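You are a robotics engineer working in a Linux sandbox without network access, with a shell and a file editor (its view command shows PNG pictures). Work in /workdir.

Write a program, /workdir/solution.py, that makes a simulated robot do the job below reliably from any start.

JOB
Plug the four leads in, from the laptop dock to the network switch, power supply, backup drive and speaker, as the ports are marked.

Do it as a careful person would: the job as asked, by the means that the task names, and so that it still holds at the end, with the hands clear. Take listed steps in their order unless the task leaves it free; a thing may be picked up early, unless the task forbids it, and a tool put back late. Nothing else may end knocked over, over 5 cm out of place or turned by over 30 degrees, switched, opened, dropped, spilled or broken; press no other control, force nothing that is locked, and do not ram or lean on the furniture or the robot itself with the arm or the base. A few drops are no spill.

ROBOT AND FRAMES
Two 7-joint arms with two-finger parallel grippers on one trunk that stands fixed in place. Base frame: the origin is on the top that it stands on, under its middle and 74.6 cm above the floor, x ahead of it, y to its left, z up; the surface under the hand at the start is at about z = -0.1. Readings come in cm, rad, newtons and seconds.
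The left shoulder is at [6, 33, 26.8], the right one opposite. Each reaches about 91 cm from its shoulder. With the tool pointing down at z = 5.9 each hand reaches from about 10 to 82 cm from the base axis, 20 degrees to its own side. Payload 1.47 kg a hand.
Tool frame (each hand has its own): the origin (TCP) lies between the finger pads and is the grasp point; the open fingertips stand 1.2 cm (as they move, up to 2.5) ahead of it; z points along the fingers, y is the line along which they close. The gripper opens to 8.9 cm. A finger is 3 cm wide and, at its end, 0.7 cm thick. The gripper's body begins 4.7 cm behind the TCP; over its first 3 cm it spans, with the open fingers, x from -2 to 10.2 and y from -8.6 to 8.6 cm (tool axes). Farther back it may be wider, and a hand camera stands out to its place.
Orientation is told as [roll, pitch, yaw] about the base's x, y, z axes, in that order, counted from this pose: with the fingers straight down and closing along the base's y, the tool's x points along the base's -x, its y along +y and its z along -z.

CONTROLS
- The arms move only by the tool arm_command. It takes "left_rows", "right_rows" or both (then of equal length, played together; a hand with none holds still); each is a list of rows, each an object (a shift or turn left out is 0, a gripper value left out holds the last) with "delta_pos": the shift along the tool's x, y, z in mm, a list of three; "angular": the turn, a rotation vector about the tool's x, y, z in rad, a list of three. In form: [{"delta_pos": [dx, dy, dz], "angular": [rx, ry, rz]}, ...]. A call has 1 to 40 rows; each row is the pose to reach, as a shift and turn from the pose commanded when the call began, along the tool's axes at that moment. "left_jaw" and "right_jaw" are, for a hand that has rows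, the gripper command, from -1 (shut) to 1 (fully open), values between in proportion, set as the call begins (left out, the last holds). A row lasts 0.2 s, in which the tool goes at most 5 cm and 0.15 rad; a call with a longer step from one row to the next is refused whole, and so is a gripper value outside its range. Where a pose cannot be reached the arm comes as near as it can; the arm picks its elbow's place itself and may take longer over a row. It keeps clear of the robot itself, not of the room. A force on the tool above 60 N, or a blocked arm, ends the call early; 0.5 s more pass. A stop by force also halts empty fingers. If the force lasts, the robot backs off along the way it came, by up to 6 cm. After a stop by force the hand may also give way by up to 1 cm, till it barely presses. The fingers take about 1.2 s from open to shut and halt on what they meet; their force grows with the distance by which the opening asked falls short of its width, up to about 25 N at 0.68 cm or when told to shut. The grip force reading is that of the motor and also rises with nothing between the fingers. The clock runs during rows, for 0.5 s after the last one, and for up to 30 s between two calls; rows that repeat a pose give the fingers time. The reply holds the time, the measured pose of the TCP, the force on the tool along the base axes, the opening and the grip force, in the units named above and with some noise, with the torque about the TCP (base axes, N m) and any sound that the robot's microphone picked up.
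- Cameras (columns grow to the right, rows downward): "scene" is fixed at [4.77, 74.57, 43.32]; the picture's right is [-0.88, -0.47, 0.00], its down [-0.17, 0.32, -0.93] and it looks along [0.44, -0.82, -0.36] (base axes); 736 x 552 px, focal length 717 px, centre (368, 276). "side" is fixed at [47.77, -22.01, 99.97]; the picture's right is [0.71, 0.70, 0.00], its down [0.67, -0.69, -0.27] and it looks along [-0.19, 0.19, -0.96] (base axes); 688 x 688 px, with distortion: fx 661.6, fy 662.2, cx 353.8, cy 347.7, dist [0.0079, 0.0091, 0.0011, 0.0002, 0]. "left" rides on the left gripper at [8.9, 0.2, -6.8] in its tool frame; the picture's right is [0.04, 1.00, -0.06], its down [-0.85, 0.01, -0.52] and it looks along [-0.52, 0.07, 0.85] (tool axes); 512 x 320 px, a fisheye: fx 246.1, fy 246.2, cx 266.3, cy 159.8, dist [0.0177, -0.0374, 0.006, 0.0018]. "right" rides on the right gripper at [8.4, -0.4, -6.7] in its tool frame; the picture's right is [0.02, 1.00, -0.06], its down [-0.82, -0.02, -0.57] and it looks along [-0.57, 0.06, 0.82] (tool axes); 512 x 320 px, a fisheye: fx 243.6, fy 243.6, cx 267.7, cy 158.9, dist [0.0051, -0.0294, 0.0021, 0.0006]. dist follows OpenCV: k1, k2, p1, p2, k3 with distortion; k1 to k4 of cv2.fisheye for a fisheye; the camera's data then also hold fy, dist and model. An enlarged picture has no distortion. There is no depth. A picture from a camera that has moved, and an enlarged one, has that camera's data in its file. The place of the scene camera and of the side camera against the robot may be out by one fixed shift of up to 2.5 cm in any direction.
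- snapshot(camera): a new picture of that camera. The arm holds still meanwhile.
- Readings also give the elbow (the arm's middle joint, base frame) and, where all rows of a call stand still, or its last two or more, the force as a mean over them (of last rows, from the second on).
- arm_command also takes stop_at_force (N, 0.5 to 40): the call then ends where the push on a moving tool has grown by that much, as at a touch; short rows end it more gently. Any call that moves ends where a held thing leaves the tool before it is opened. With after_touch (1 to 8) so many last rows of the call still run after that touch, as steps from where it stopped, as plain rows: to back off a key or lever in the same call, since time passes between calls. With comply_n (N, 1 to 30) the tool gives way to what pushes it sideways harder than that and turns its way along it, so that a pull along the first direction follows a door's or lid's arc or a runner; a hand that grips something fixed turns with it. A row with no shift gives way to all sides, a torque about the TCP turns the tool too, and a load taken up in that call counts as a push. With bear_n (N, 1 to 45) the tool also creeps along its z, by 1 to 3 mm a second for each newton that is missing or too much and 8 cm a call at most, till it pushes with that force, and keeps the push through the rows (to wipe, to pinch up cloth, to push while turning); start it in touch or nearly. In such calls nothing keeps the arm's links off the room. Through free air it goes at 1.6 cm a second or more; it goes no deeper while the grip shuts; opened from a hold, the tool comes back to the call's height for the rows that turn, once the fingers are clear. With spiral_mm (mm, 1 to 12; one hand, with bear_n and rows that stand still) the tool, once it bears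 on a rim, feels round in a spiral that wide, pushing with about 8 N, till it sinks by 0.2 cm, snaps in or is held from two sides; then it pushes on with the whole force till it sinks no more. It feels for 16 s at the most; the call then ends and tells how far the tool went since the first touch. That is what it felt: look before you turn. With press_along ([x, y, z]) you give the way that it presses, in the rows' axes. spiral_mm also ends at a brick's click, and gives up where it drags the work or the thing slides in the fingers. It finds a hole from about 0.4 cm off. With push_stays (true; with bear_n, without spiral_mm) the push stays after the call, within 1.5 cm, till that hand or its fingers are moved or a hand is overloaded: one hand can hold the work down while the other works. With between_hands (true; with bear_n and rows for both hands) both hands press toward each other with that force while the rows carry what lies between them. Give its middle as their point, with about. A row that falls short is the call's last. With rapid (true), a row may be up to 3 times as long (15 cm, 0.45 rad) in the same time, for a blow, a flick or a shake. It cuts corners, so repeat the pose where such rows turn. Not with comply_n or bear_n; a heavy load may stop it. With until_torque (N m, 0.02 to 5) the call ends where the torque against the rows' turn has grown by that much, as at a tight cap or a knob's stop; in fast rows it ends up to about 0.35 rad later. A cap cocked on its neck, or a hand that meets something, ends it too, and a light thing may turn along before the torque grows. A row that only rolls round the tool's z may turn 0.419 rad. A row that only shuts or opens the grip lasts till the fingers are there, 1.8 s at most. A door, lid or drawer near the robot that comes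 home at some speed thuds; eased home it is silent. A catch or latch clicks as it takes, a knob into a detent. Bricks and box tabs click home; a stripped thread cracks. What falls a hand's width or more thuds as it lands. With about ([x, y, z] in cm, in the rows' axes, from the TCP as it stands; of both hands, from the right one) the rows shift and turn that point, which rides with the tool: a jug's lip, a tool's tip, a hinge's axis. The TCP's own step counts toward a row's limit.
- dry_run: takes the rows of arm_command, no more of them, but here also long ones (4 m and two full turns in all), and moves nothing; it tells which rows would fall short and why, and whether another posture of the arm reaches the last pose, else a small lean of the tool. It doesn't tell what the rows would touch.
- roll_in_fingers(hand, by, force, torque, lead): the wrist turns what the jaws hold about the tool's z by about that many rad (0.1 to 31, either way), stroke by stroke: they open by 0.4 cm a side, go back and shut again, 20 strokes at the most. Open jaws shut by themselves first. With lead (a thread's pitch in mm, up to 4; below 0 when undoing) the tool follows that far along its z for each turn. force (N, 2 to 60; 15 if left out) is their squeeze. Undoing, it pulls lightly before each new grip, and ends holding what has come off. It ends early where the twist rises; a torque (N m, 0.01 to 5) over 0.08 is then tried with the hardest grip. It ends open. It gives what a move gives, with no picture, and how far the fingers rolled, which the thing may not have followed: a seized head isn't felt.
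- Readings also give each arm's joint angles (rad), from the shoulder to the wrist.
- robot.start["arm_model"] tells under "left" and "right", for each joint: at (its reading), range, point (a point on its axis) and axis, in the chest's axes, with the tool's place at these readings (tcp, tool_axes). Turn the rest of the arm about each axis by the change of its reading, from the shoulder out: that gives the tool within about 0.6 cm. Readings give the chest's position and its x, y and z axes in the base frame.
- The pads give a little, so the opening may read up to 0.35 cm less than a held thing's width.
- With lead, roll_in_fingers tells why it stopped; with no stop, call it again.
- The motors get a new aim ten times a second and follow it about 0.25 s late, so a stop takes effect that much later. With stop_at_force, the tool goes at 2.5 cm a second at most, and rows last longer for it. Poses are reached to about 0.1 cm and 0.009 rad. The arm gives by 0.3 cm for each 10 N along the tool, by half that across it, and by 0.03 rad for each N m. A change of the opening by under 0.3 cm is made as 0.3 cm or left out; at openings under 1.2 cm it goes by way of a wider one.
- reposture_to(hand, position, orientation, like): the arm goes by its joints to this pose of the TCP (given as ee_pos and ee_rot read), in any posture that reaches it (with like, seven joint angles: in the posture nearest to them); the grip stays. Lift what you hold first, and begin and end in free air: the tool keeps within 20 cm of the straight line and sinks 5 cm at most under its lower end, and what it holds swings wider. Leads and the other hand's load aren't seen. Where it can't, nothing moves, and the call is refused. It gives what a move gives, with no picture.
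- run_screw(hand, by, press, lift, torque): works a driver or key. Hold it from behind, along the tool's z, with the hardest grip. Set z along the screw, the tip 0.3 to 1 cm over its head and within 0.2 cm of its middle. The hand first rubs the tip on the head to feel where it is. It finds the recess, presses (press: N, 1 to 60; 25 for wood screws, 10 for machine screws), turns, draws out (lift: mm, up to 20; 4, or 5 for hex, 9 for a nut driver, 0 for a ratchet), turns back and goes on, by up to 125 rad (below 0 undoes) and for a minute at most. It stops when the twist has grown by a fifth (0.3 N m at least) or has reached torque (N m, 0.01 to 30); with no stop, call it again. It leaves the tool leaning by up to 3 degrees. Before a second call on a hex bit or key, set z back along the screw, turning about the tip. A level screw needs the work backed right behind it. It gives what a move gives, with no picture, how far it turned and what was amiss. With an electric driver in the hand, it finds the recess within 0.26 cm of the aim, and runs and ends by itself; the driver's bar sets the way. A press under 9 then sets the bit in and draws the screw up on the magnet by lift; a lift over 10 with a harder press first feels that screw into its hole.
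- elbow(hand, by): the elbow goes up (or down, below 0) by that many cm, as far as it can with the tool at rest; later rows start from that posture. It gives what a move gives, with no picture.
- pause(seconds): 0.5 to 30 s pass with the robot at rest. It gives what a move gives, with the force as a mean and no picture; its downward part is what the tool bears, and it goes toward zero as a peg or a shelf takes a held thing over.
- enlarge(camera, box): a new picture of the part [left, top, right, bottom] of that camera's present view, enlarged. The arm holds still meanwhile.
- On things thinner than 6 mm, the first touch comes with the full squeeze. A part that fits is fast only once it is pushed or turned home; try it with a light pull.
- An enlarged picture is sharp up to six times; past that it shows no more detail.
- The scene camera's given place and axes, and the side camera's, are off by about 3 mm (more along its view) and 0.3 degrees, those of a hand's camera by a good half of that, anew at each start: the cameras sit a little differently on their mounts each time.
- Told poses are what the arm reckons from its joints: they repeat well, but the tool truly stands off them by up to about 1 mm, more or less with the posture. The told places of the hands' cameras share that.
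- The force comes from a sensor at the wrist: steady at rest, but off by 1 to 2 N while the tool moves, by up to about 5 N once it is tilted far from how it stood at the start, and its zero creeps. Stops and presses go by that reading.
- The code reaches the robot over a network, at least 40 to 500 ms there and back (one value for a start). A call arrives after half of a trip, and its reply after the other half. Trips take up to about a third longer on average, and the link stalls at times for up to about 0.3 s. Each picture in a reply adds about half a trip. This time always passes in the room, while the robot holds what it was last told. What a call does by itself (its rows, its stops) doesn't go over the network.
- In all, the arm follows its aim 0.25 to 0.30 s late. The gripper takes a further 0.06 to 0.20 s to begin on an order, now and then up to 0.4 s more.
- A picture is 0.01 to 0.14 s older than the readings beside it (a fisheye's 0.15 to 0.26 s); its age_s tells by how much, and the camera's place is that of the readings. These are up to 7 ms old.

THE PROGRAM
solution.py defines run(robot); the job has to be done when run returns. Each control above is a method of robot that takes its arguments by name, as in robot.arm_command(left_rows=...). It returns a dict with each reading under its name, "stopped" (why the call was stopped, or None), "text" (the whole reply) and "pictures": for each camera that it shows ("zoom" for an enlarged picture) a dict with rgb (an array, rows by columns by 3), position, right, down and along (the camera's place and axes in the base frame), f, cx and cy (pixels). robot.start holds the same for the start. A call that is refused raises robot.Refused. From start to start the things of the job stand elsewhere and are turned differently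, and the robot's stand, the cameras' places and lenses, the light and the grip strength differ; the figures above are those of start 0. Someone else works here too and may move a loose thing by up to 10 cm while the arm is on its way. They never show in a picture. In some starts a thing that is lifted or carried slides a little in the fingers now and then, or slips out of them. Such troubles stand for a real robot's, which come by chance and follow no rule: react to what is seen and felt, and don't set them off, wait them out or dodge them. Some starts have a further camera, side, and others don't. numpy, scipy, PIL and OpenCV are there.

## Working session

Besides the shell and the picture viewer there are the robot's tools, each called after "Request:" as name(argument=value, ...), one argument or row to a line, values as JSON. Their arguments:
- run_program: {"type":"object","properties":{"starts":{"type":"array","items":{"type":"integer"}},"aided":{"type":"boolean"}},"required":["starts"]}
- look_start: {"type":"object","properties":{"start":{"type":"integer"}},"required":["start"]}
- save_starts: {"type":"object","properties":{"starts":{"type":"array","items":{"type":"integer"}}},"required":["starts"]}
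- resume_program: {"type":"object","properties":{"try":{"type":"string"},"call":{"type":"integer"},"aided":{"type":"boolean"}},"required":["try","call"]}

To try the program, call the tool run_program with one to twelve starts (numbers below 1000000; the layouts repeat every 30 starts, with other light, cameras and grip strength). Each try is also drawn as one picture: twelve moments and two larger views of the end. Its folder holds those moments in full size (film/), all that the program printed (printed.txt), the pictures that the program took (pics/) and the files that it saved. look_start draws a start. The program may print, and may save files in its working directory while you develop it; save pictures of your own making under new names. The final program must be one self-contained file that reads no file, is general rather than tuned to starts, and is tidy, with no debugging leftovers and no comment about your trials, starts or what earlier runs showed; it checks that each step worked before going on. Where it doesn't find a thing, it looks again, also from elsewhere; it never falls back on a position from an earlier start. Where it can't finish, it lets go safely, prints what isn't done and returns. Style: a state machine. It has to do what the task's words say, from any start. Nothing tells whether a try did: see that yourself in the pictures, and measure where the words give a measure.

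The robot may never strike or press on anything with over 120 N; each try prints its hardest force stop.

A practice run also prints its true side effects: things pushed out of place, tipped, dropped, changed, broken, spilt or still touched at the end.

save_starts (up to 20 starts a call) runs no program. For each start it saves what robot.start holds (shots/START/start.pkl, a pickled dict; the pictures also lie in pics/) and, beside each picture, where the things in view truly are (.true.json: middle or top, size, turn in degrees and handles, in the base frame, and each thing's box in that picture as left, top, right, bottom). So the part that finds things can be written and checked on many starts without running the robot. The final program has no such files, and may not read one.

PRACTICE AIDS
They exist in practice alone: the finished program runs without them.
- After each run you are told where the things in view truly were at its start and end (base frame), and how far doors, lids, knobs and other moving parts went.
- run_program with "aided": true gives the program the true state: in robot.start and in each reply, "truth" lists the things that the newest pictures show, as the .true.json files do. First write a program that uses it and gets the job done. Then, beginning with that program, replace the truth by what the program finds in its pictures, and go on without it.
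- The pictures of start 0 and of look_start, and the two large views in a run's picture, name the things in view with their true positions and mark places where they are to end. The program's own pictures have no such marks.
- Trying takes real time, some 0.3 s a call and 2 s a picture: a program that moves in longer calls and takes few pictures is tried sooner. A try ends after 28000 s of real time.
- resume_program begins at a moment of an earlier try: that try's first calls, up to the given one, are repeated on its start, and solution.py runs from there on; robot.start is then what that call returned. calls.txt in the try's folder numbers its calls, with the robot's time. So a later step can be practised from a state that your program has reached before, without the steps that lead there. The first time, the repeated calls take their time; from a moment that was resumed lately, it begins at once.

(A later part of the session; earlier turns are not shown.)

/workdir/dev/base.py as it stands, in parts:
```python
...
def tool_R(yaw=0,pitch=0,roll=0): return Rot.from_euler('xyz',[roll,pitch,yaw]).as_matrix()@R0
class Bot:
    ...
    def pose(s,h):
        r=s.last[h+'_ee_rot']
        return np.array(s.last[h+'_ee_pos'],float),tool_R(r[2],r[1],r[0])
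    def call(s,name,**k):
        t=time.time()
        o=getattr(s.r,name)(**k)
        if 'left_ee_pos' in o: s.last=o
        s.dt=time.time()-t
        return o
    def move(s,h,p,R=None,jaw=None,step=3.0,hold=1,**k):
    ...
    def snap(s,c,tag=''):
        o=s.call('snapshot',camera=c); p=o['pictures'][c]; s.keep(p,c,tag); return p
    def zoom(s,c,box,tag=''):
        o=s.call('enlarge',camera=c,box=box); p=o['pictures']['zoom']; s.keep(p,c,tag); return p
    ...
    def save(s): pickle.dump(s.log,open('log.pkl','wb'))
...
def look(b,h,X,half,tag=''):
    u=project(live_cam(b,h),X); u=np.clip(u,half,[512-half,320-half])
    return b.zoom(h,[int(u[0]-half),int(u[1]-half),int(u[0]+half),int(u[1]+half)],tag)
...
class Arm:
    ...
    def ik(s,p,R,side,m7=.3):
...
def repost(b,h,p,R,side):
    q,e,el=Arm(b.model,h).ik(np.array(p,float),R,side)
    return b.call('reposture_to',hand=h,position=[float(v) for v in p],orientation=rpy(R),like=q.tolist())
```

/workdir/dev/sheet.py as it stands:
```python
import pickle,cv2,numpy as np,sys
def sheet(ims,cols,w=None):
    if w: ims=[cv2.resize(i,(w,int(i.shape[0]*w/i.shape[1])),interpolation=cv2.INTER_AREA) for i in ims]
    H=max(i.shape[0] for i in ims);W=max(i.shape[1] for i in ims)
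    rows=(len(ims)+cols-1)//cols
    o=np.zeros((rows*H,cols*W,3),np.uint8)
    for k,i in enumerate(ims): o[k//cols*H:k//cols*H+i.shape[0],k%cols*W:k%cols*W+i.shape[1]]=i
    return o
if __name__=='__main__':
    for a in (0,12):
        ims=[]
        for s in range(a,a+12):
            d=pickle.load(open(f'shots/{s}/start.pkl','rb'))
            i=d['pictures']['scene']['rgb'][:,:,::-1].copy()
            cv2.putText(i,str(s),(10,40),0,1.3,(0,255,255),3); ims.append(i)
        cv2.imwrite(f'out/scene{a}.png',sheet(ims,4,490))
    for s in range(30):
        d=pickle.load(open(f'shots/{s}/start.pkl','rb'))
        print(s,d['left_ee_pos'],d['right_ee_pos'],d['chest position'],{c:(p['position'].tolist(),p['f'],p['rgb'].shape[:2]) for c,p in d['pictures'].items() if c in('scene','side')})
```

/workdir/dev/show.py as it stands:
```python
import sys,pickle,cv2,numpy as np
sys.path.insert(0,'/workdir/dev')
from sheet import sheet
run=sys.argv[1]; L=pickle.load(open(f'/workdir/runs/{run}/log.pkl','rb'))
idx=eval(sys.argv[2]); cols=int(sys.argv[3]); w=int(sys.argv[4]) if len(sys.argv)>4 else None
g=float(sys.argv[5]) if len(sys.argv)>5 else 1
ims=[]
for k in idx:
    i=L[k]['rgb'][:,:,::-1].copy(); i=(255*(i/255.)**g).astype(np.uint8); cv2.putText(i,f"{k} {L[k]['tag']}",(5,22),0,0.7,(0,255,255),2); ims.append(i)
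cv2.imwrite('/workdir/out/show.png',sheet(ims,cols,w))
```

Request:
resume_program(
  try="runs/006_start0",
  call=141,
)

```text
start 0: the program ran to its end; ended at 299 s after 44 calls; force stops 0; side effects: dock sound lead b is still touched; picture: runs/008_start0/film.png
truly, at the start (base frame, cm): network lead middle [21.2, 10.4, 0.1]; network plug middle [36.7, -0.7, 0.5], turned -101.0 degrees; network plug middle [30.3, 26.1, 0.5], turned -94.0 degrees; power lead middle [31.8, 7.1, 0.1]; power plug middle [36.8, 5.3, 0.5], turned -30.0 degrees; power plug middle [39.8, 14.4, 0.5], turned -64.0 degrees; drive lead middle [39.8, -15.7, 0.1]; drive plug middle [48.6, -11.9, 0.4], turned -109.0 degrees; drive plug middle [44.2, -17.6, 0.4], turned -44.0 degrees; sound lead middle [33.9, -28.4, 0.1]; sound plug middle [32.0, -7.1, 0.5], turned -36.0 degrees; sound plug middle [49.1, -29.4, 0.5], turned -17.0 degrees
truly, at the end (base frame, cm): network lead middle [32.3, 13.9, 0.7]; network plug middle [46.9, 3.2, 2.8], turned -77.0 degrees; network plug middle [39.8, 33.7, 2.8], turned -77.0 degrees; power lead middle [37.0, 12.3, 1.4]; power plug middle [45.6, 7.4, 2.8], turned -77.0 degrees; power plug middle [42.8, 19.5, 2.8], turned -78.0 degrees; drive lead middle [39.8, -12.8, 0.8]; drive plug middle [48.6, -5.4, 2.8], turned -77.0 degrees; drive plug middle [44.6, -17.4, 0.4], turned -65.0 degrees; sound lead middle [39.5, -19.4, 0.9]; sound plug middle [47.9, -1.1, 2.8], turned -77.0 degrees; sound plug middle [54.6, -31.7, 3.0], turned -77.0 degrees
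1 (right hand): it sank and bears again, or i']
['stopped', 'text', 'clock', 'left_ee_pos', 'left_ee_rot', 'left_wrist_force', 'left_mean force', 'left_wrist_torque', 'left_opening', 'left_grasp_force', 'left_joint angles', 'left_elbow', 'right_ee_pos', 'right_ee_rot', 'right_wrist_force', 'right_mean force', 'right_wrist_torque', 'right_opening', 'right_grasp_force', 'right_joint angles', 'right_elbow', "right joints allow a turn about the tool's z of", 'the right tool went since the first touch', 'chest position', 'chest axes', 'stopped in row 1 (right hand)', 'pictures']
d -0.47 [53.05, -32.06, 5.23] [0.001, -0.353, 0.229] [-4.9, 0.6, -0.6] 1.15 [17.22, -31.1, 54.29] 2.334 279.6 []
d -0.48 [53.05, -32.06, 5.23] [0.001, -0.351, 0.229] [-7.1, 0.2, 0.6] 1.15 [17.22, -31.1, 54.29] 2.335 280.8 []
d -0.44 [53.1, -32.06, 5.16] [0.002, -0.347, 0.227] [-9.8, -1.0, 1.6] 1.15 [17.3, -31.01, 54.28] 2.344 282.0 []
d -0.37 [53.17, -32.04, 5.04] [0.004, -0.346, 0.229] [-11.6, -0.4, 1.9] 1.15 [17.41, -31.01, 54.18] 2.344 283.2 []
d -0.37 [53.17, -32.04, 5.03] [0.003, -0.344, 0.229] [-13.1, -0.5, 3.0] 1.15 [17.41, -31.01, 54.18] 2.347 284.4 []
d -0.34 [53.21, -32.02, 5.01] [0.003, -0.339, 0.227] [-15.1, -2.0, 3.0] 1.15 [17.51, -30.9, 54.2] 2.365 285.6 []
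d -0.26 [53.29, -31.99, 5.01] [0.003, -0.337, 0.227] [-15.9, -2.4, 3.6] 1.15 [17.51, -30.9, 54.2] 2.368 286.7 []
d -0.12 [53.44, -31.97, 4.96] [0.004, -0.335, 0.227] [-17.8, -1.9, 4.0] 1.15 [17.7, -30.9, 54.11] 2.37 287.9 []
d -0.12 [53.43, -31.97, 4.95] [0.003, -0.339, 0.227] [-13.7, -1.5, 2.3] 1.15 [17.7, -30.9, 54.11] 2.363 289.2 []
d -0.11 [53.43, -31.97, 4.95] [0.004, -0.342, 0.229] [-9.8, 0.2, 0.0] 1.15 [17.7, -30.9, 54.11] 2.353 290.4 []
d -0.11 [53.42, -31.96, 4.97] [0.002, -0.347, 0.229] [-5.2, 0.4, -2.7] 1.15 [17.6, -30.92, 54.12] 2.342 291.6 []
d -0.12 [53.39, -31.97, 5.09] [0.0, -0.353, 0.228] [-2.3, -0.2, -3.6] 1.15 [17.51, -31.01, 54.2] 2.339 292.8 []
d -0.12 [53.38, -31.97, 5.18] [-0.002, -0.358, 0.229] [2.7, 0.8, -4.6] 1.15 [17.41, -31.01, 54.17] 2.325 294.0 []
d -0.14 [53.36, -31.98, 5.2] [-0.002, -0.361, 0.23] [6.6, 2.3, -6.6] 1.15 [17.39, -31.1, 54.19] 2.307 295.2 []
d -0.15 [53.32, -31.97, 5.26] [-0.003, -0.369, 0.231] [10.9, 2.4, -8.5] 1.15 [17.39, -31.1, 54.19] 2.293 296.4 []
d -0.22 [53.25, -31.99, 5.33] [-0.003, -0.372, 0.232] [12.5, 3.2, -8.6] 1.15 [17.32, -31.21, 54.3] 2.279 297.6 []
d -0.37 [53.1, -32.03, 5.42] [-0.004, -0.375, 0.23] [12.8, 2.2, -6.6] 1.15 [17.1, -31.19, 54.41] 2.276 298.7 []
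```

```bash
cd /workdir; head -14 runs/008_start0/printed.txt | cut -c1-230; python dev/show.py 008_start0 "range(10)" 5 380 0.8
```

```text
rep [40.01, -45.04, 29.98] [0.002, -0.002, -1.302] [0.1, 0.2, 0.1] 3.17 [-0.29, -30.7, 55.8] -2.182 243.1 []
rep [40.01, -52.0, 29.95] [0.002, 0.0, -1.302] [-0.1, 0.0, -0.1] 3.17 [2.6, -31.3, 56.3] -2.346 244.2 []
rep [44.57, -31.6, 14.74] [-0.002, -0.361, 0.944] [0.2, -0.2, 0.2] 3.17 [3.3, -32.81, 56.4] 1.717 249.7 []
touch 2.76 [48.48, -30.77, 2.77] [0.005, -0.358, 0.939] [-0.4, 0.3, 0.8] 2.62 [17.11, -33.02, 54.39] 1.353 254.8 ['stopped in row 9 (right hand): the force on the tool changed']
shut [48.5, -30.75, 2.79] [-0.007, -0.358, 0.944] [0.5, 0.4, 0.4] 1.15 [17.11, -33.02, 54.39] 1.34 256.4 []
[-1.78264369  0.          3.1434655 ]
 [49.62, -32.85, 5.0] [0.003, -0.365, 0.23] [0.5, -0.4, -0.1] 1.15 [15.3, -31.9, 55.12] 2.159 259.4 []
[0.03 0.02 0.03] [0.0, -0.358, 0.232]
[0.01 0.02 0.01] [0.0, -0.358, 0.223]
[ 0.01 -0.03 -0.  ] [0.0, -0.358, 0.232]
[-0.   -0.02 -0.02] [0.004, -0.365, 0.223]
d -1.28 [52.23, -32.24, 5.1] [0.003, -0.367, 0.224] [-0.1, -0.1, -0.3] 1.15 [16.91, -31.39, 54.5] 2.265 266.8 ['stopped in row 8 (right hand): the force on the tool changed']
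spiral d -0.49 [53.1, -32.09, 5.27] [-0.023, -0.328, 0.255] [0.1, 0.2, -0.3] 1.15 [17.2, -30.69, 54.3] 2.423 277.3 ['the right tool went since the first touch: [0.62, 0.06, 0.23', 'stopped in row 1 (right hand): it sank and bears 
['stopped', 'text', 'clock', 'left_ee_pos', 'left_ee_rot', 'left_wrist_force', 'left_mean force', 'left_wrist_torque', 'left_opening', 'left_grasp_force', 'left_joint angles', 'left_elbow', 'right_ee_pos', 'right_ee_rot', 'right_w
```

View /workdir/out/show.png

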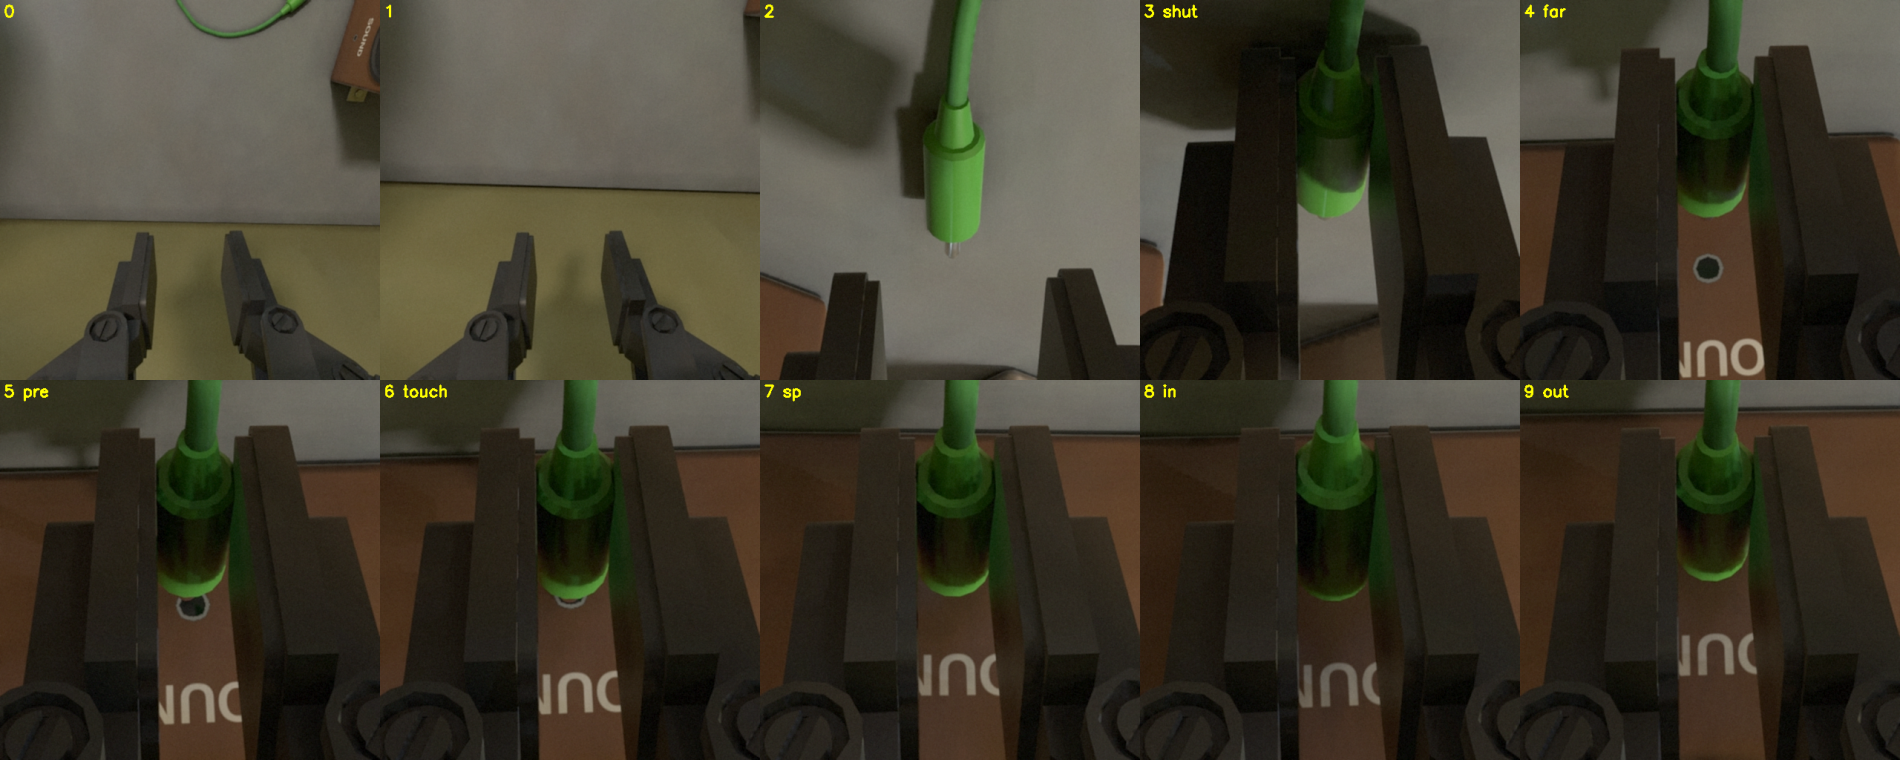

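```bash
cd /workdir
cat dev/base.py > solution.py; cat >> solution.py <<'E'
def things(o):
    t=o['truth']; return t if isinstance(t,list) else t['things']
def best(b,h,p,R):
    A=Arm(b.model,h); o=[]
    for s in(-1,1):
        q,e,el=A.ik(np.array(p,float),R,s); o.append((e*10+abs(q[2])+abs(q[4])*.5,s))
    return min(o)
def run(robot):
    b=Bot(robot);b.model=robot.start;Z=np.array([0,0,1.])
    plugs={}
    def note():
        for q in things(b.last):
            if 'plug' in q['name']: plugs[tuple(np.round(q['centre']))]=q
        b.log[-1]['truth']=things(b.last); b.log[-1]['open']=b.last[b.log[-1]['cam']+'_opening']
    for h,s in(('right',-1),('left',1)):
        R=tool_R(0,.35); repost(b,h,[36,s*17,28],R,-1)
    for h in('right','left'):
        for bx in([40,10,240,210],[160,0,360,200],[280,10,480,210],[130,0,390,260]):
            b.zoom(h,bx,'A'); note()
        b.snap(h,'As'); note()
    for h,s in(('right',-1),('left',1)):
        b.move(h,[37,s*19,18],tool_R(0,-.3),hold=2)
        for bx in([70,50,220,200],[185,50,335,200],[300,50,450,200]):
            b.zoom(h,bx,'B'); note()
    repost(b,'left',[40,43,18],tool_R(0,-.3),1)
    for bx in([70,50,220,200],[185,50,335,200],[300,50,450,200]):
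        b.zoom('left',bx,'C'); note()
    b.call('arm_command',left_rows=[{}],right_rows=[{}],left_jaw=-1,right_jaw=-1)
    for h in('right','left'):
        p,R=b.pose(h); look(b,h,p+R@np.array([1.5,0,2.]),40,'F'); note()
    b.call('arm_command',left_rows=[{}],right_rows=[{}],left_jaw=0,right_jaw=0)
    for h in('right','left'):
        for q in sorted(plugs.values(),key=lambda q:q['centre'][1]*(-1 if h=='right' else 1)):
            c=np.array(q['centre']); a=np.radians(q['yaw']+90)
            if (c[1]>3)!=(h=='left') or c[0]>55: continue
            a=np.clip(a,-.4,.4); R=tool_R(a); p=c+R[:,0]*2.5+Z*(12 if c[1]<-14 and c[0]>36 else 8.5)
            cost,side=best(b,h,p,R)
            if cost>2: continue
            try:
                if b.pose(h)[0][2]<11.5 and h=='right': b.move(h,b.pose(h)[0]+4*Z)
                if np.sign(b.last[h+'_joint angles'][6])!=side:
                    b.move(h,b.pose(h)[0]+8*Z); repost(b,h,p+10*Z,R,side)
                b.move(h,p,R,hold=2,step=4)
                look(b,h,c,75,'P'); note(); b.log[-1]['aim']=q
            except robot.Refused as e: print('refused',str(e)[:100])
        b.move(h,b.pose(h)[0]+10*Z)
    for q in b.log: q['rgb']=cv2.imencode('.png',q['rgb'])[1]
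    b.save()
E
cat > dev/data.py <<'E'
import pickle,glob,cv2,re
def load(run):
    L=pickle.load(open(run+'/log.pkl','rb'))
    for q in L:
        if q['rgb'].ndim<3: q['rgb']=cv2.imdecode(q['rgb'],1)
    return L
def runs(a,b): return [r for r in sorted(glob.glob('/workdir/runs/*_start*')) if a<=int(r.split('/')[-1].split('_')[0])<=b and glob.glob(r+'/log.pkl')]
E
sed -i "s|L=pickle.load(open(f'/workdir/runs/{run}/log.pkl','rb'))|import data,glob; L=data.load(glob.glob(f'/workdir/runs/{run}*')[0])|" dev/show.py
```

```text
(no output)
```

Request:
run_program(
  starts=[31,32,33,34,37,40,42,43],
  aided=true,
)

```text
start 31: the program ran to its end; ended at 89 s after 55 calls; force stops 0; side effects: none; picture: runs/009_start31/film.png
truly, at the start (base frame, cm): network lead middle [26.6, 10.0, 0.2]; network plug middle [41.7, 2.3, 0.6], turned -68.0 degrees; network plug middle [35.5, 27.1, 0.6], turned -54.0 degrees; power lead middle [30.0, 14.4, 0.2]; power plug middle [29.9, 6.7, 0.6], turned -116.0 degrees; power plug middle [42.3, 16.1, 0.6], turned -103.0 degrees; drive lead middle [27.8, -18.3, 0.2]; drive plug middle [36.4, -15.3, 0.5], turned -133.0 degrees; drive plug middle [30.5, -24.8, 0.5], turned -54.0 degrees; sound lead middle [29.2, -20.0, 0.2]; sound plug middle [40.6, -7.7, 0.6], turned -140.0 degrees; sound plug middle [41.9, -35.0, 0.6], turned -97.0 degrees
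truly, at the end (base frame, cm): network lead middle [26.6, 10.0, 0.2]; network plug middle [41.7, 2.3, 0.6], turned -68.0 degrees; network plug middle [35.5, 27.1, 0.6], turned -54.0 degrees; power lead middle [30.0, 14.4, 0.2]; power plug middle [29.9, 6.7, 0.6], turned -116.0 degrees; power plug middle [42.3, 16.1, 0.6], turned -103.0 degrees; drive lead middle [27.8, -18.3, 0.2]; drive plug middle [36.4, -15.3, 0.5], turned -133.0 degrees; drive plug middle [30.5, -24.8, 0.5], turned -54.0 degrees; sound lead middle [29.2, -20.0, 0.2]; sound plug middle [40.6, -7.7, 0.6], turned -140.0 degrees; sound plug middle [41.9, -35.0, 0.6], turned -97.0 degrees

start 32: the program ran to its end; ended at 75 s after 51 calls; force stops 0; side effects: none; picture: runs/009_start32/film.png
truly, at the start (base frame, cm): network lead middle [30.0, 16.3, 0.0]; network plug middle [42.0, 0.2, 0.4], turned -92.0 degrees; network plug middle [43.2, 31.5, 0.4], turned -92.0 degrees; power lead middle [26.1, 10.3, 0.2]; power plug middle [33.2, 6.4, 0.3], turned -108.0 degrees; power plug middle [34.4, 13.3, 0.3], turned -69.0 degrees; drive lead middle [36.0, -15.0, 0.0]; drive plug middle [41.2, -14.4, 0.2], turned -139.0 degrees; drive plug middle [43.5, -21.1, 0.2], turned -93.0 degrees; sound lead middle [32.8, -15.1, 0.0]; sound plug middle [45.1, 3.8, 0.3], turned -91.0 degrees; sound plug middle [43.1, -29.9, 0.3], turned -49.0 degrees
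truly, at the end (base frame, cm): network lead middle [30.0, 16.3, 0.0]; network plug middle [42.0, 0.2, 0.4], turned -92.0 degrees; network plug middle [43.2, 31.5, 0.4], turned -92.0 degrees; power lead middle [26.1, 10.3, 0.2]; power plug middle [33.2, 6.4, 0.3], turned -108.0 degrees; power plug middle [34.4, 13.3, 0.3], turned -69.0 degrees; drive lead middle [36.0, -15.0, 0.0]; drive plug middle [41.2, -14.4, 0.2], turned -139.0 degrees; drive plug middle [43.5, -21.1, 0.2], turned -93.0 degrees; sound lead middle [32.8, -15.1, 0.0]; sound plug middle [45.1, 3.8, 0.3], turned -91.0 degrees; sound plug middle [43.1, -29.9, 0.3], turned -49.0 degrees

start 33: the program ran to its end; ended at 74 s after 55 calls; force stops 0; side effects: none; picture: runs/009_start33/film.png
truly, at the start (base frame, cm): network lead middle [24.6, 16.5, -0.2]; network plug middle [39.1, 3.5, 0.2], turned -58.0 degrees; network plug middle [33.3, 29.1, 0.2], turned -120.0 degrees; power lead middle [27.6, 7.4, 0.0]; power plug middle [36.9, -1.1, 0.2], turned -114.0 degrees; power plug middle [31.0, 13.7, 0.2], turned -82.0 degrees; drive lead middle [32.8, -20.9, -0.2]; drive plug middle [33.7, -13.2, 0.1], turned -79.0 degrees; drive plug middle [44.2, -26.6, 0.1], turned -111.0 degrees; sound lead middle [32.3, -30.2, -0.2]; sound plug middle [26.5, -8.4, 0.2], turned -36.0 degrees; sound plug middle [48.7, -31.6, 0.2], turned 4.0 degrees
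truly, at the end (base frame, cm): network lead middle [24.6, 16.5, -0.2]; network plug middle [39.1, 3.5, 0.2], turned -58.0 degrees; network plug middle [33.3, 29.1, 0.2], turned -120.0 degrees; power lead middle [27.6, 7.4, 0.0]; power plug middle [36.9, -1.1, 0.2], turned -114.0 degrees; power plug middle [31.0, 13.7, 0.2], turned -82.0 degrees; drive lead middle [32.8, -20.9, -0.2]; drive plug middle [33.7, -13.2, 0.1], turned -79.0 degrees; drive plug middle [44.2, -26.6, 0.1], turned -111.0 degrees; sound lead middle [32.3, -30.2, -0.2]; sound plug middle [26.5, -8.4, 0.2], turned -36.0 degrees; sound plug middle [48.7, -31.6, 0.2], turned 4.0 degrees

start 34: the program ran to its end; ended at 64 s after 51 calls; force stops 0; side effects: none; picture: runs/009_start34/film.png
truly, at the start (base frame, cm): network lead middle [27.7, 16.9, -0.4]; network plug middle [42.3, 5.0, 0.0], turned -66.0 degrees; network plug middle [34.8, 35.4, 0.0], turned -107.0 degrees; power lead middle [32.2, 23.1, -0.3]; power plug middle [33.3, 12.1, 0.0], turned -153.0 degrees; power plug middle [40.4, 23.2, 0.0], turned -153.0 degrees; drive lead middle [36.8, -13.5, -0.4]; drive plug middle [42.0, -10.2, -0.1], turned -166.0 degrees; drive plug middle [41.0, -25.1, -0.1], turned -137.0 degrees; sound lead middle [17.1, -10.0, -0.3]; sound plug middle [31.3, 5.3, 0.0], turned -106.0 degrees; sound plug middle [27.3, -26.1, 0.0], turned -106.0 degrees
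truly, at the end (base frame, cm): network lead middle [27.7, 16.9, -0.4]; network plug middle [42.3, 5.0, 0.0], turned -66.0 degrees; network plug middle [34.8, 35.4, 0.0], turned -107.0 degrees; power lead middle [32.2, 23.1, -0.3]; power plug middle [33.3, 12.1, 0.0], turned -153.0 degrees; power plug middle [40.4, 23.2, 0.0], turned -153.0 degrees; drive lead middle [36.8, -13.5, -0.4]; drive plug middle [42.0, -10.2, -0.1], turned -166.0 degrees; drive plug middle [41.0, -25.1, -0.1], turned -137.0 degrees; sound lead middle [17.1, -10.0, -0.3]; sound plug middle [31.3, 5.3, 0.0], turned -106.0 degrees; sound plug middle [27.3, -26.1, 0.0], turned -106.0 degrees

start 37: the program ran to its end; ended at 61 s after 52 calls; force stops 0; side effects: none; picture: runs/009_start37/film.png
truly, at the start (base frame, cm): network lead middle [27.6, 29.0, -0.5]; network plug middle [39.4, 10.8, -0.1], turned -127.0 degrees; network plug middle [40.6, 44.7, -0.2], turned -91.0 degrees; power lead middle [32.3, 16.7, -0.5]; power plug middle [40.2, 14.7, -0.2], turned -69.0 degrees; power plug middle [36.3, 25.7, -0.2], turned -59.0 degrees; drive lead middle [34.3, -11.3, -0.6]; drive plug middle [41.8, -7.9, -0.3], turned -100.0 degrees; drive plug middle [41.1, -19.0, -0.3], turned -113.0 degrees; sound lead middle [31.5, -8.9, -0.6]; sound plug middle [44.4, 0.3, -0.2], turned -166.0 degrees; sound plug middle [38.7, -27.6, -0.2], turned -97.0 degrees
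truly, at the end (base frame, cm): network lead middle [27.6, 29.0, -0.5]; network plug middle [39.4, 10.8, -0.1], turned -127.0 degrees; network plug middle [40.6, 44.7, -0.2], turned -91.0 degrees; power lead middle [32.3, 16.7, -0.5]; power plug middle [40.2, 14.7, -0.2], turned -69.0 degrees; power plug middle [36.3, 25.7, -0.2], turned -59.0 degrees; drive lead middle [34.3, -11.3, -0.6]; drive plug middle [41.8, -7.9, -0.3], turned -100.0 degrees; drive plug middle [41.1, -19.0, -0.3], turned -113.0 degrees; sound lead middle [31.5, -8.9, -0.6]; sound plug middle [44.4, 0.3, -0.2], turned -166.0 degrees; sound plug middle [38.7, -27.6, -0.2], turned -97.0 degrees

start 40: the program ran to its end; ended at 62 s after 53 calls; force stops 0; side effects: none; picture: runs/009_start40/film.png
truly, at the start (base frame, cm): network lead middle [29.9, 23.7, -0.6]; network plug middle [29.9, 9.1, -0.2], turned -91.0 degrees; network plug middle [49.3, 27.2, -0.2], turned -162.0 degrees; power lead middle [34.8, 20.1, -0.6]; power plug middle [38.3, 10.5, -0.3], turned -124.0 degrees; power plug middle [42.6, 20.0, -0.3], turned -142.0 degrees; drive lead middle [21.9, -17.3, -0.6]; drive plug middle [28.8, -7.1, -0.4], turned -56.0 degrees; drive plug middle [28.1, -25.4, -0.4], turned -91.0 degrees; sound lead middle [17.9, -16.0, -0.6]; sound plug middle [28.1, 2.6, -0.3], turned -91.0 degrees; sound plug middle [31.0, -35.2, -0.3], turned -129.0 degrees
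truly, at the end (base frame, cm): network lead middle [29.9, 23.7, -0.6]; network plug middle [29.9, 9.1, -0.2], turned -91.0 degrees; network plug middle [49.3, 27.2, -0.2], turned -162.0 degrees; power lead middle [34.8, 20.1, -0.6]; power plug middle [38.3, 10.5, -0.3], turned -124.0 degrees; power plug middle [42.6, 20.0, -0.3], turned -142.0 degrees; drive lead middle [21.9, -17.3, -0.6]; drive plug middle [28.8, -7.1, -0.4], turned -56.0 degrees; drive plug middle [28.1, -25.4, -0.4], turned -91.0 degrees; sound lead middle [17.9, -16.0, -0.6]; sound plug middle [28.1, 2.6, -0.3], turned -91.0 degrees; sound plug middle [31.0, -35.2, -0.3], turned -129.0 degrees

start 42: the program ran to its end; ended at 59 s after 49 calls; force stops 0; side effects: none; picture: runs/009_start42/film.png
truly, at the start (base frame, cm): network lead middle [20.8, 40.9, 0.0]; network plug middle [24.3, 23.6, 0.5], turned -63.0 degrees; network plug middle [37.8, 55.6, 0.5], turned -98.0 degrees; power lead middle [25.0, 34.3, 0.1]; power plug middle [31.0, 27.6, 0.4], turned -88.0 degrees; power plug middle [33.4, 38.6, 0.4], turned -118.0 degrees; drive lead middle [34.3, 5.9, 0.0]; drive plug middle [43.3, 8.7, 0.3], turned -105.0 degrees; drive plug middle [40.2, -1.0, 0.3], turned -109.0 degrees; sound lead middle [31.4, 4.0, 0.0]; sound plug middle [42.5, 27.5, 0.4], turned -49.0 degrees; sound plug middle [38.5, -12.4, 0.4], turned -45.0 degrees
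truly, at the end (base frame, cm): network lead middle [20.8, 40.9, 0.0]; network plug middle [24.3, 23.6, 0.5], turned -63.0 degrees; network plug middle [37.8, 55.6, 0.5], turned -98.0 degrees; power lead middle [25.0, 34.3, 0.1]; power plug middle [31.0, 27.6, 0.4], turned -88.0 degrees; power plug middle [33.4, 38.6, 0.4], turned -118.0 degrees; drive lead middle [34.3, 5.9, 0.0]; drive plug middle [43.3, 8.7, 0.3], turned -105.0 degrees; drive plug middle [40.2, -1.0, 0.3], turned -109.0 degrees; sound lead middle [31.4, 4.0, 0.0]; sound plug middle [42.5, 27.5, 0.4], turned -49.0 degrees; sound plug middle [38.5, -12.4, 0.4], turned -45.0 degrees

start 43: the program ran to its end; ended at 71 s after 54 calls; force stops 0; side effects: none; picture: runs/009_start43/film.png
truly, at the start (base frame, cm): network lead middle [26.2, 34.1, -0.1]; network plug middle [24.7, 12.7, 0.3], turned -166.0 degrees; network plug middle [40.4, 33.7, 0.3], turned -127.0 degrees; power lead middle [43.8, 24.1, -0.1]; power plug middle [48.9, 15.3, 0.3], turned -148.0 degrees; power plug middle [52.2, 26.3, 0.3], turned -108.0 degrees; drive lead middle [30.3, -8.0, -0.1]; drive plug middle [35.5, -4.0, 0.2], turned -122.0 degrees; drive plug middle [38.1, -15.2, 0.2], turned -108.0 degrees; sound lead middle [21.1, -10.2, -0.1]; sound plug middle [36.8, 1.3, 0.3], turned -120.0 degrees; sound plug middle [28.2, -25.4, 0.3], turned -73.0 degrees
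truly, at the end (base frame, cm): network lead middle [26.2, 34.1, -0.1]; network plug middle [24.7, 12.7, 0.3], turned -166.0 degrees; network plug middle [40.4, 33.7, 0.3], turned -127.0 degrees; power lead middle [43.8, 24.1, -0.1]; power plug middle [48.9, 15.3, 0.3], turned -148.0 degrees; power plug middle [52.2, 26.3, 0.3], turned -108.0 degrees; drive lead middle [30.3, -8.0, -0.1]; drive plug middle [35.5, -4.0, 0.2], turned -122.0 degrees; drive plug middle [38.1, -15.2, 0.2], turned -108.0 degrees; sound lead middle [21.1, -10.2, -0.1]; sound plug middle [36.8, 1.3, 0.3], turned -120.0 degrees; sound plug middle [28.2, -25.4, 0.3], turned -73.0 degrees
```

```bash
cd /workdir; mkdir -p parts; cat > parts/p1_geometry.py <<'E'
"""Plug the four leads in between the laptop dock and the devices beside it.

The hand cameras read the labels over the ports and find the plugs.  Each plug
is pinched by its body, felt into its port, pushed home and tried with a light
pull.  Lengths are in cm, angles in rad and forces in N, in the base frame.
"""
from dataclasses import dataclass, field
from functools import lru_cache

import cv2
import numpy as np
from scipy import ndimage
from scipy.optimize import least_squares, minimize
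from scipy.spatial.transform import Rotation

# ------------------------------------------------------------------ geometry

UP = np.array([0.0, 0.0, 1.0])
FINGERS_DOWN = np.diag([-1.0, 1.0, -1.0])


def ahead(yaw):
    return np.array([np.cos(yaw), np.sin(yaw), 0.0])


def leftward(yaw):
    return ahead(yaw + np.pi / 2)


def level_axes(yaw):
    """Rows: ahead, left and up of something that faces this way."""
    return np.array([ahead(yaw), leftward(yaw), UP])


def wrap(angle):
    return (angle + np.pi) % (2 * np.pi) - np.pi


def turn(vector):
    return cv2.Rodrigues(np.asarray(vector, float))[0]


def turn_vector(matrix):
    return Rotation.from_matrix(matrix).as_rotvec()


def tool_axes(yaw, lean=0.0, roll=0.0):
    """The tool facing yaw, its wrist leant back by lean and rolled to the right."""
    return turn(UP * yaw) @ turn([roll, 0, 0]) @ turn([0, -lean, 0]) @ FINGERS_DOWN


def blur(image, sigma):
    return cv2.GaussianBlur(image, (0, 0), sigma) if sigma > 0.3 else image


def box_points(low, high, spacing):
    """A lattice of points on the faces of a box."""
    ticks = [np.linspace(a, b, int(np.ceil((b - a) / spacing)) + 1) for a, b in zip(low, high)]
    points = np.stack(np.meshgrid(*ticks), -1).reshape(-1, 3)
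    return points[((points == low) | (points == high)).any(1)]


class View:
    """An enlarged, undistorted picture with its camera."""

    def __init__(self, picture):
        self.rgb = np.asarray(picture["rgb"], np.float32)
        self.grey = self.rgb.mean(2)
        self.eye = np.asarray(picture["position"], float)
        self.axes = np.array([picture[k] for k in ("right", "down", "along")], float)
        self.focal = picture["f"]
        self.centre = np.array([picture["cx"], picture["cy"]])

    def project(self, points):
        local = (points - self.eye) @ self.axes.T
        return local[..., :2] / np.maximum(local[..., 2:], 0.1) * self.focal + self.centre

    def shows(self, points, margin=0):
        pixels = self.project(points)
        return ((pixels >= margin) & (pixels < np.array(self.grey.shape[::-1]) - 1 - margin)).all(-1)

    def at_height(self, pixels, z):
        flat = (np.asarray(pixels, float) - self.centre) / self.focal
        rays = flat @ self.axes[:2] + self.axes[2]
        return self.eye + rays * (z - self.eye[2]) / np.minimum(rays[..., 2:], -0.2)

    def smoothed(self, image, point, cell):
        """The image, blurred for sampling on a grid of this cell size near the point."""
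        return blur(image, 0.4 * cell * self.focal / np.linalg.norm(point - self.eye))

    def sample(self, image, points):
        pixels = self.project(points).astype(np.float32)
        return cv2.remap(image, pixels, None, cv2.INTER_LINEAR, borderMode=cv2.BORDER_REPLICATE)


# ---------------------------------------------------------------- the things

@dataclass(frozen=True)
class Lead:
    """A kind of lead, with its plugs, its ports and the device at its far end."""
    name: str
    device: str
    device_size: tuple      # depth, width, height
    label: str
    letter_height: float
    hole: tuple             # width, height
    body: tuple             # the plug's length, width, height
    tip: float              # length of the part that enters the port
    is_round: bool
    hue: tuple              # weights of log red, green, blue that set it off from the desk


LEADS = (
    Lead("network", "network switch", (6.6, 9.4, 5.5), "NET", 0.775, (1.29, 0.92),
         (2.8, 1.5, 1.3), 1.3, False, (0.7, 0.3, -1.0)),
    Lead("power", "power supply", (11.0, 7.8, 5.5), "POWER", 0.605, (0.67, 0.67),
         (3.0, 1.2, 1.2), 0.9, True, (-0.34, -0.33, -0.33)),
    Lead("drive", "backup drive", (12.5, 6.2, 9.0), "DRIVE", 0.745, (1.32, 0.57),
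         (3.0, 1.7, 1.0), 0.9, False, (-0.8, -0.2, 1.0)),
    Lead("sound", "speaker", (8.5, 8.8, 14.0), "SOUND", 0.630, (0.47, 0.47),
         (2.8, 1.2, 1.2), 1.4, True, (-0.6, 1.0, -0.4)),
)
DOCK = "laptop dock"
DOCK_SIZE = (7.5, 19.4, 6.1)
PORT_HEIGHT = 2.9           # over the desk
LABEL_RISE = 1.72           # from a port's middle to its label's
RIM = 0.06
BOOT = 0.9                  # the sleeve between a plug and its cord
CORD_RADIUS = 0.2
E
cat > parts/p2_ports.py <<'E'
# ------------------------------------------------------------ reading ports

def arc(x, y, rx, ry, first, last):
    angles = np.radians(np.linspace(first, last, 14))
    return list(zip(x + rx * np.cos(angles), y + ry * np.sin(angles)))


# Bold sans-serif capitals as an advance and strokes, in letter heights.
STEM = [(0.2, 0), (0.2, 1)]
BOWL = [(0.2, 0.92)] + arc(0.56, 0.68, 0.26, 0.24, 90, -90) + [(0.2, 0.44)]
LETTERS = {
    "D": (1.05, [STEM, [(0.2, 0.92)] + arc(0.48, 0.5, 0.4, 0.42, 90, -90) + [(0.2, 0.08)]]),
    "E": (0.97, [STEM] + [[(0.2, y), (0.8, y)] for y in (0.08, 0.5, 0.92)]),
    "I": (0.40, [STEM]),
    "N": (1.05, [[(0.19, 0), (0.19, 1), (0.86, 0), (0.86, 1)]]),
    "O": (1.13, [arc(0.565, 0.5, 0.4, 0.43, 0, 360)]),
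    "P": (0.97, [STEM, BOWL]),
    "R": (1.05, [STEM, [(1.06 * x, y) for x, y in BOWL], [(0.62, 0.44), (0.9, 0)]]),
    "S": (0.97, [arc(0.48, 0.72, 0.31, 0.21, 20, 270) + arc(0.48, 0.29, 0.34, 0.22, 90, -165)]),
    "T": (0.89, [[(0.44, 0), (0.44, 1)], [(0.09, 0.92), (0.8, 0.92)]]),
    "U": (1.05, [[(0.19, 1)] + arc(0.52, 0.39, 0.33, 0.32, 180, 360) + [(0.85, 1)]]),
    "V": (0.97, [[(0.12, 1), (0.485, 0), (0.85, 1)]]),
    "W": (1.37, [[(0.1, 1), (0.37, 0), (0.685, 1), (1.0, 0), (1.27, 1)]]),
}
FACE_WIDE, FACE_TOP, FACE_BOTTOM = 1.9, 2.35, -0.8


@lru_cache(maxsize=None)
def port_pattern(lead, cell):
    """A grid (right, up) over a port's face, and its label, rim and hole drawn on it."""
    right = np.arange(-FACE_WIDE, FACE_WIDE + cell / 2, cell)
    up = np.arange(FACE_TOP, FACE_BOTTOM, -cell)
    fine = 0.01
    x, y = np.meshgrid(np.arange(-FACE_WIDE, FACE_WIDE + cell, fine), np.arange(FACE_TOP, FACE_BOTTOM, -fine))
    text = np.zeros(x.shape, np.uint8)
    size = lead.letter_height
    pen = -sum(LETTERS[letter][0] for letter in lead.label) / 2
    for letter in lead.label:
        advance, strokes = LETTERS[letter]
        for stroke in strokes:
            line = (np.array(stroke) + [pen, -0.5]) * [size, -size] + [FACE_WIDE, FACE_TOP - LABEL_RISE]
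            cv2.polylines(text, [np.int32(np.round(line / fine))], False, 1, round(0.18 * size / fine))
        pen += advance
    text[abs(y - LABEL_RISE) > size / 2] = 0
    if lead.is_round:
        outside = np.hypot(x, y) - lead.hole[0] / 2
    else:
        outside = np.maximum(abs(x) - lead.hole[0] / 2, abs(y) - lead.hole[1] / 2)
    every = round(cell / fine)
    layers = [blur(np.float32(layer), 0.6 * every)[::every, ::every][:len(up), :len(right)]
              for layer in (text, (outside > 0) & (outside < RIM), outside <= 0)]
    return right, up, layers


def face_grid(middle, yaw, right, up):
    return middle - right[None, :, None] * leftward(yaw) + up[:, None, None] * UP


@dataclass
class Port:
    lead: Lead
    mouth: np.ndarray
    yaw: float              # the way in
    match: float


def fit_port(views, port, cell):
    """Move a port until its label and rim agree best with the views."""
    right, up, layers = port_pattern(port.lead, cell)

    def detail(image):
        return (blur(image, 0.8) - blur(image, 0.22 / cell)).ravel()

    basis = np.array([detail(layer) for layer in layers]).T
    inverse = np.linalg.pinv(basis)
    images = [view.smoothed(np.sqrt(view.grey), port.mouth, cell) for view in views]
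    is_label = np.repeat(up > LABEL_RISE / 2, len(right))

    def patches(pose):
        grid = face_grid(pose[:3], pose[3], right, up)
        found = [detail(view.sample(image, grid)) for view, image in zip(views, images)]
        return [patch / (np.linalg.norm(patch) + 1e-6) for patch in found]

    def misfit(pose):
        return np.concatenate([patch - basis @ (inverse @ patch) for patch in patches(pose)])

    def slopes(pose):
        steps = np.eye(4) * cell / 3
        return np.array([misfit(pose + s) - misfit(pose - s) for s in steps]).T * 1.5 / cell

    pose = least_squares(misfit, [*port.mouth, port.yaw], slopes, ftol=1e-4, max_nfev=25).x
    matches = []
    for patch in patches(pose):
        drawn = basis @ (inverse @ patch)
        matches.append(min(np.corrcoef(patch[part], drawn[part])[0, 1] for part in (is_label, ~is_label)))
    return Port(port.lead, pose[:3], pose[3], float(np.nan_to_num(np.mean(matches))))


def find_ports(view):
    """The labelled ports that a slanting view of the devices shows."""
    cell = 0.06
    middle = view.at_height(np.array(view.grey.shape[::-1]) / 2, PORT_HEIGHT)
    image = view.smoothed(np.sqrt(view.grey), middle, cell)
    right, up = np.arange(-18, 18, cell), np.arange(2.6, -2.6, -cell)
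    guesses = []
    for yaw in np.arange(-0.42, 0.43, 0.14):
        sight = (middle - view.eye) * [1, 1, 0]
        sight /= max(sight @ ahead(yaw), 0.3 * np.linalg.norm(sight))
        for distance in 11 * 1.11 ** np.arange(13):
            origin = view.eye * [1, 1, 0] + sight * distance + UP * (PORT_HEIGHT + LABEL_RISE)
            grid = face_grid(origin, yaw, right, up)
            strip = view.sample(image, grid)
            for lead in LEADS:
                _, rows, layers = port_pattern(lead, cell)
                score = abs(cv2.matchTemplate(strip, layers[0][rows > 1.1], cv2.TM_CCOEFF_NORMED))
                for _ in range(2):
                    _, best, _, (col, row) = cv2.minMaxLoc(score)
                    mouth = grid[row, col] - leftward(yaw) * FACE_WIDE - UP * FACE_TOP
                    if best > 0.5 and view.shows(mouth):
                        guesses.append(Port(lead, mouth, yaw, best))
                    score[:, max(col - 50, 0):col + 50] = 0
    ports, tried = [], []
    for guess in sorted(guesses, key=lambda p: -p.match):
        rivals = ports + [p for p in tried if p.lead is guess.lead]
        apart = 2.0 * view.focal / np.linalg.norm(guess.mouth - view.eye)
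        if any(np.linalg.norm(view.project(p.mouth) - view.project(guess.mouth)) < apart for p in rivals):
            continue
        tried.append(guess)
        port = fit_port([view], guess, 0.05)
        if port.match > 0.7 and abs(port.mouth[2] - PORT_HEIGHT) < 2.0 and abs(port.yaw) < 0.7:
            ports.append(port)
        if len(tried) - len(ports) > 5:
            break
    return ports
E
cat > dev/lib.py <<'E'
import glob,sys
sys.path.insert(0,'/workdir/dev')
for _f in sorted(glob.glob('/workdir/parts/p*.py')): exec(compile(open(_f).read(),_f,'exec'))
import data,time,pickle
from sheet import sheet
np.set_printoptions(precision=2,suppress=True,linewidth=200)
E
cat > dev/t4.py <<'E'
from lib import *
out={}
for r in data.runs(9,9):
    L=data.load(r); t=time.time(); allp=[]
    for k,q in enumerate(L):
        if q['tag'] in'BC':
            v=View(q); allp+=[(p,v,k) for p in find_ports(v)]
    t=time.time()-t
    G=[]
    for p,v,k in sorted(allp,key=lambda a:-a[0].match):
        for g in G:
            if np.linalg.norm(g[0][0].mouth-p.mouth)<2: g.append((p,v,k));break
        else: G.append([(p,v,k)])
    G.sort(key=lambda g:-g[0][0].mouth[1]); M=np.array([g[0][0].mouth for g in G]); d=M[0]-M[-1]; yaw=np.arctan2(-d[0],d[1])
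    z=np.mean([t_['centre'][2]-t_['size'][1]/2 for q in L[:10] for t_ in q['truth'] if 'plug' in t_['name']])
    print(r[-7:],'%.1fs yaw %.3f z %.2f'%(t,yaw,z),' | '.join('%s%d %.2f d%.1f s%.1f z%.1f y%.2f'%(g[0][0].lead.name[0],len(g),g[0][0].match,g[0][0].mouth@ahead(yaw),(g[0][0].mouth-M[0])@leftward(yaw),g[0][0].mouth[2]-z,g[0][0].yaw-yaw) for g in G))
    out[r]=(z,[(LEADS.index(g[0][0].lead),g[0][0].mouth,yaw) for g in G])
pickle.dump(out,open('/workdir/out/ports9.pkl','wb'))
E
cd dev; python t4.py
```

```text
start31 5.6s yaw 0.003 z -0.01 n2 0.98 d46.7 s0.0 z3.1 y0.01 | p1 0.90 d47.0 s-14.4 z3.0 y0.02 | p2 0.87 d46.7 s-26.7 z2.8 y0.01 | n2 0.96 d46.2 s-31.6 z3.3 y-0.00 | s2 0.94 d46.4 s-35.8 z3.2 y0.00 | d2 0.99 d46.4 s-40.2 z3.2 y0.01 | d2 0.98 d46.5 s-52.5 z3.1 y0.01 | s1 0.86 d46.7 s-66.9 z3.1 y0.01
start32 4.5s yaw -0.027 z -0.29 n2 0.94 d47.2 s0.0 z3.0 y0.00 | p2 0.92 d47.4 s-14.4 z2.8 y0.01 | p2 0.88 d47.3 s-27.0 z3.1 y-0.01 | n2 0.92 d47.2 s-31.0 z3.0 y0.00 | s2 0.90 d47.1 s-36.0 z3.2 y-0.00 | d2 0.91 d47.1 s-40.3 z3.2 y-0.00 | d1 0.96 d47.3 s-52.6 z3.1 y-0.00 | s1 0.85 d47.2 s-66.9 z3.2 y0.00
start33 4.4s yaw 0.169 z -0.41 n1 0.93 d44.9 s0.0 z3.2 y-0.01 | p1 0.90 d45.1 s-14.3 z2.9 y-0.00 | p2 0.84 d45.1 s-26.7 z2.9 y0.00 | n2 0.95 d44.6 s-31.5 z3.0 y-0.00 | s2 0.94 d44.6 s-35.8 z3.0 y-0.00 | d2 0.98 d44.6 s-40.2 z3.0 y0.00 | d1 0.98 d44.8 s-52.5 z2.9 y0.00 | s1 0.84 d44.9 s-67.0 z2.9 y0.00
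start34 5.2s yaw -0.059 z -0.61 n2 0.89 d46.0 s0.0 z3.1 y0.01 | p2 0.93 d46.2 s-14.6 z2.9 y0.00 | p2 0.85 d46.0 s-27.0 z2.8 y0.00 | n2 0.87 d46.0 s-31.5 z2.9 y0.00 | s2 0.86 d45.9 s-36.0 z3.0 y0.00 | d1 0.92 d45.9 s-40.4 z3.0 y0.00 | d1 0.96 d46.1 s-52.6 z2.9 y0.00 | s1 0.87 d46.0 s-67.0 z2.9 y0.01
start37 5.2s yaw 0.111 z -0.80 n2 0.96 d48.2 s0.0 z3.2 y0.01 | p2 0.91 d48.5 s-14.5 z2.9 y0.01 | p1 0.92 d48.6 s-26.9 z2.9 y0.01 | n2 0.95 d48.5 s-31.2 z3.0 y0.01 | s2 0.88 d48.4 s-35.6 z3.1 y0.01 | d2 0.95 d48.1 s-40.3 z3.3 y0.00 | d2 0.96 d48.3 s-52.5 z3.1 y0.00 | s1 0.95 d48.2 s-67.0 z3.2 y0.00
start40 5.1s yaw -0.259 z -0.89 n2 0.96 d41.9 s0.0 z3.2 y-0.00 | p1 0.94 d42.2 s-14.3 z2.9 y0.00 | p1 0.90 d42.3 s-26.7 z2.9 y0.01 | n2 0.95 d42.1 s-31.0 z3.0 y0.00 | d1 0.70 d41.9 s-40.5 z3.7 y-0.00 | d1 0.95 d41.9 s-52.6 z3.5 y-0.01 | s1 0.74 d41.9 s-67.0 z3.2 y-0.01
start42 4.7s yaw 0.117 z -0.19 n1 0.95 d47.9 s0.0 z3.0 y-0.01 | p2 0.86 d48.2 s-14.4 z2.7 y-0.00 | p2 0.95 d48.1 s-26.8 z2.8 y-0.01 | n3 0.98 d48.0 s-31.2 z2.9 y-0.00 | s2 0.97 d48.0 s-35.6 z2.9 y-0.01 | d1 0.97 d47.9 s-39.9 z2.9 y-0.00 | d1 0.96 d48.0 s-52.3 z2.8 y-0.00 | s1 0.78 d47.9 s-66.6 z2.8 y0.00
start43 5.3s yaw -0.124 z -0.31 n1 0.96 d48.8 s0.0 z3.2 y-0.00 | p2 0.95 d49.0 s-14.5 z3.1 y-0.00 | p2 0.92 d49.0 s-27.0 z3.1 y0.00 | n2 0.96 d48.7 s-31.5 z3.2 y-0.00 | s2 0.93 d48.8 s-35.7 z3.2 y-0.00 | d2 0.98 d48.6 s-40.3 z3.2 y-0.01 | d1 0.98 d48.7 s-52.5 z3.1 y-0.00 | s1 0.96 d48.8 s-67.0 z3.0 y-0.00
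```

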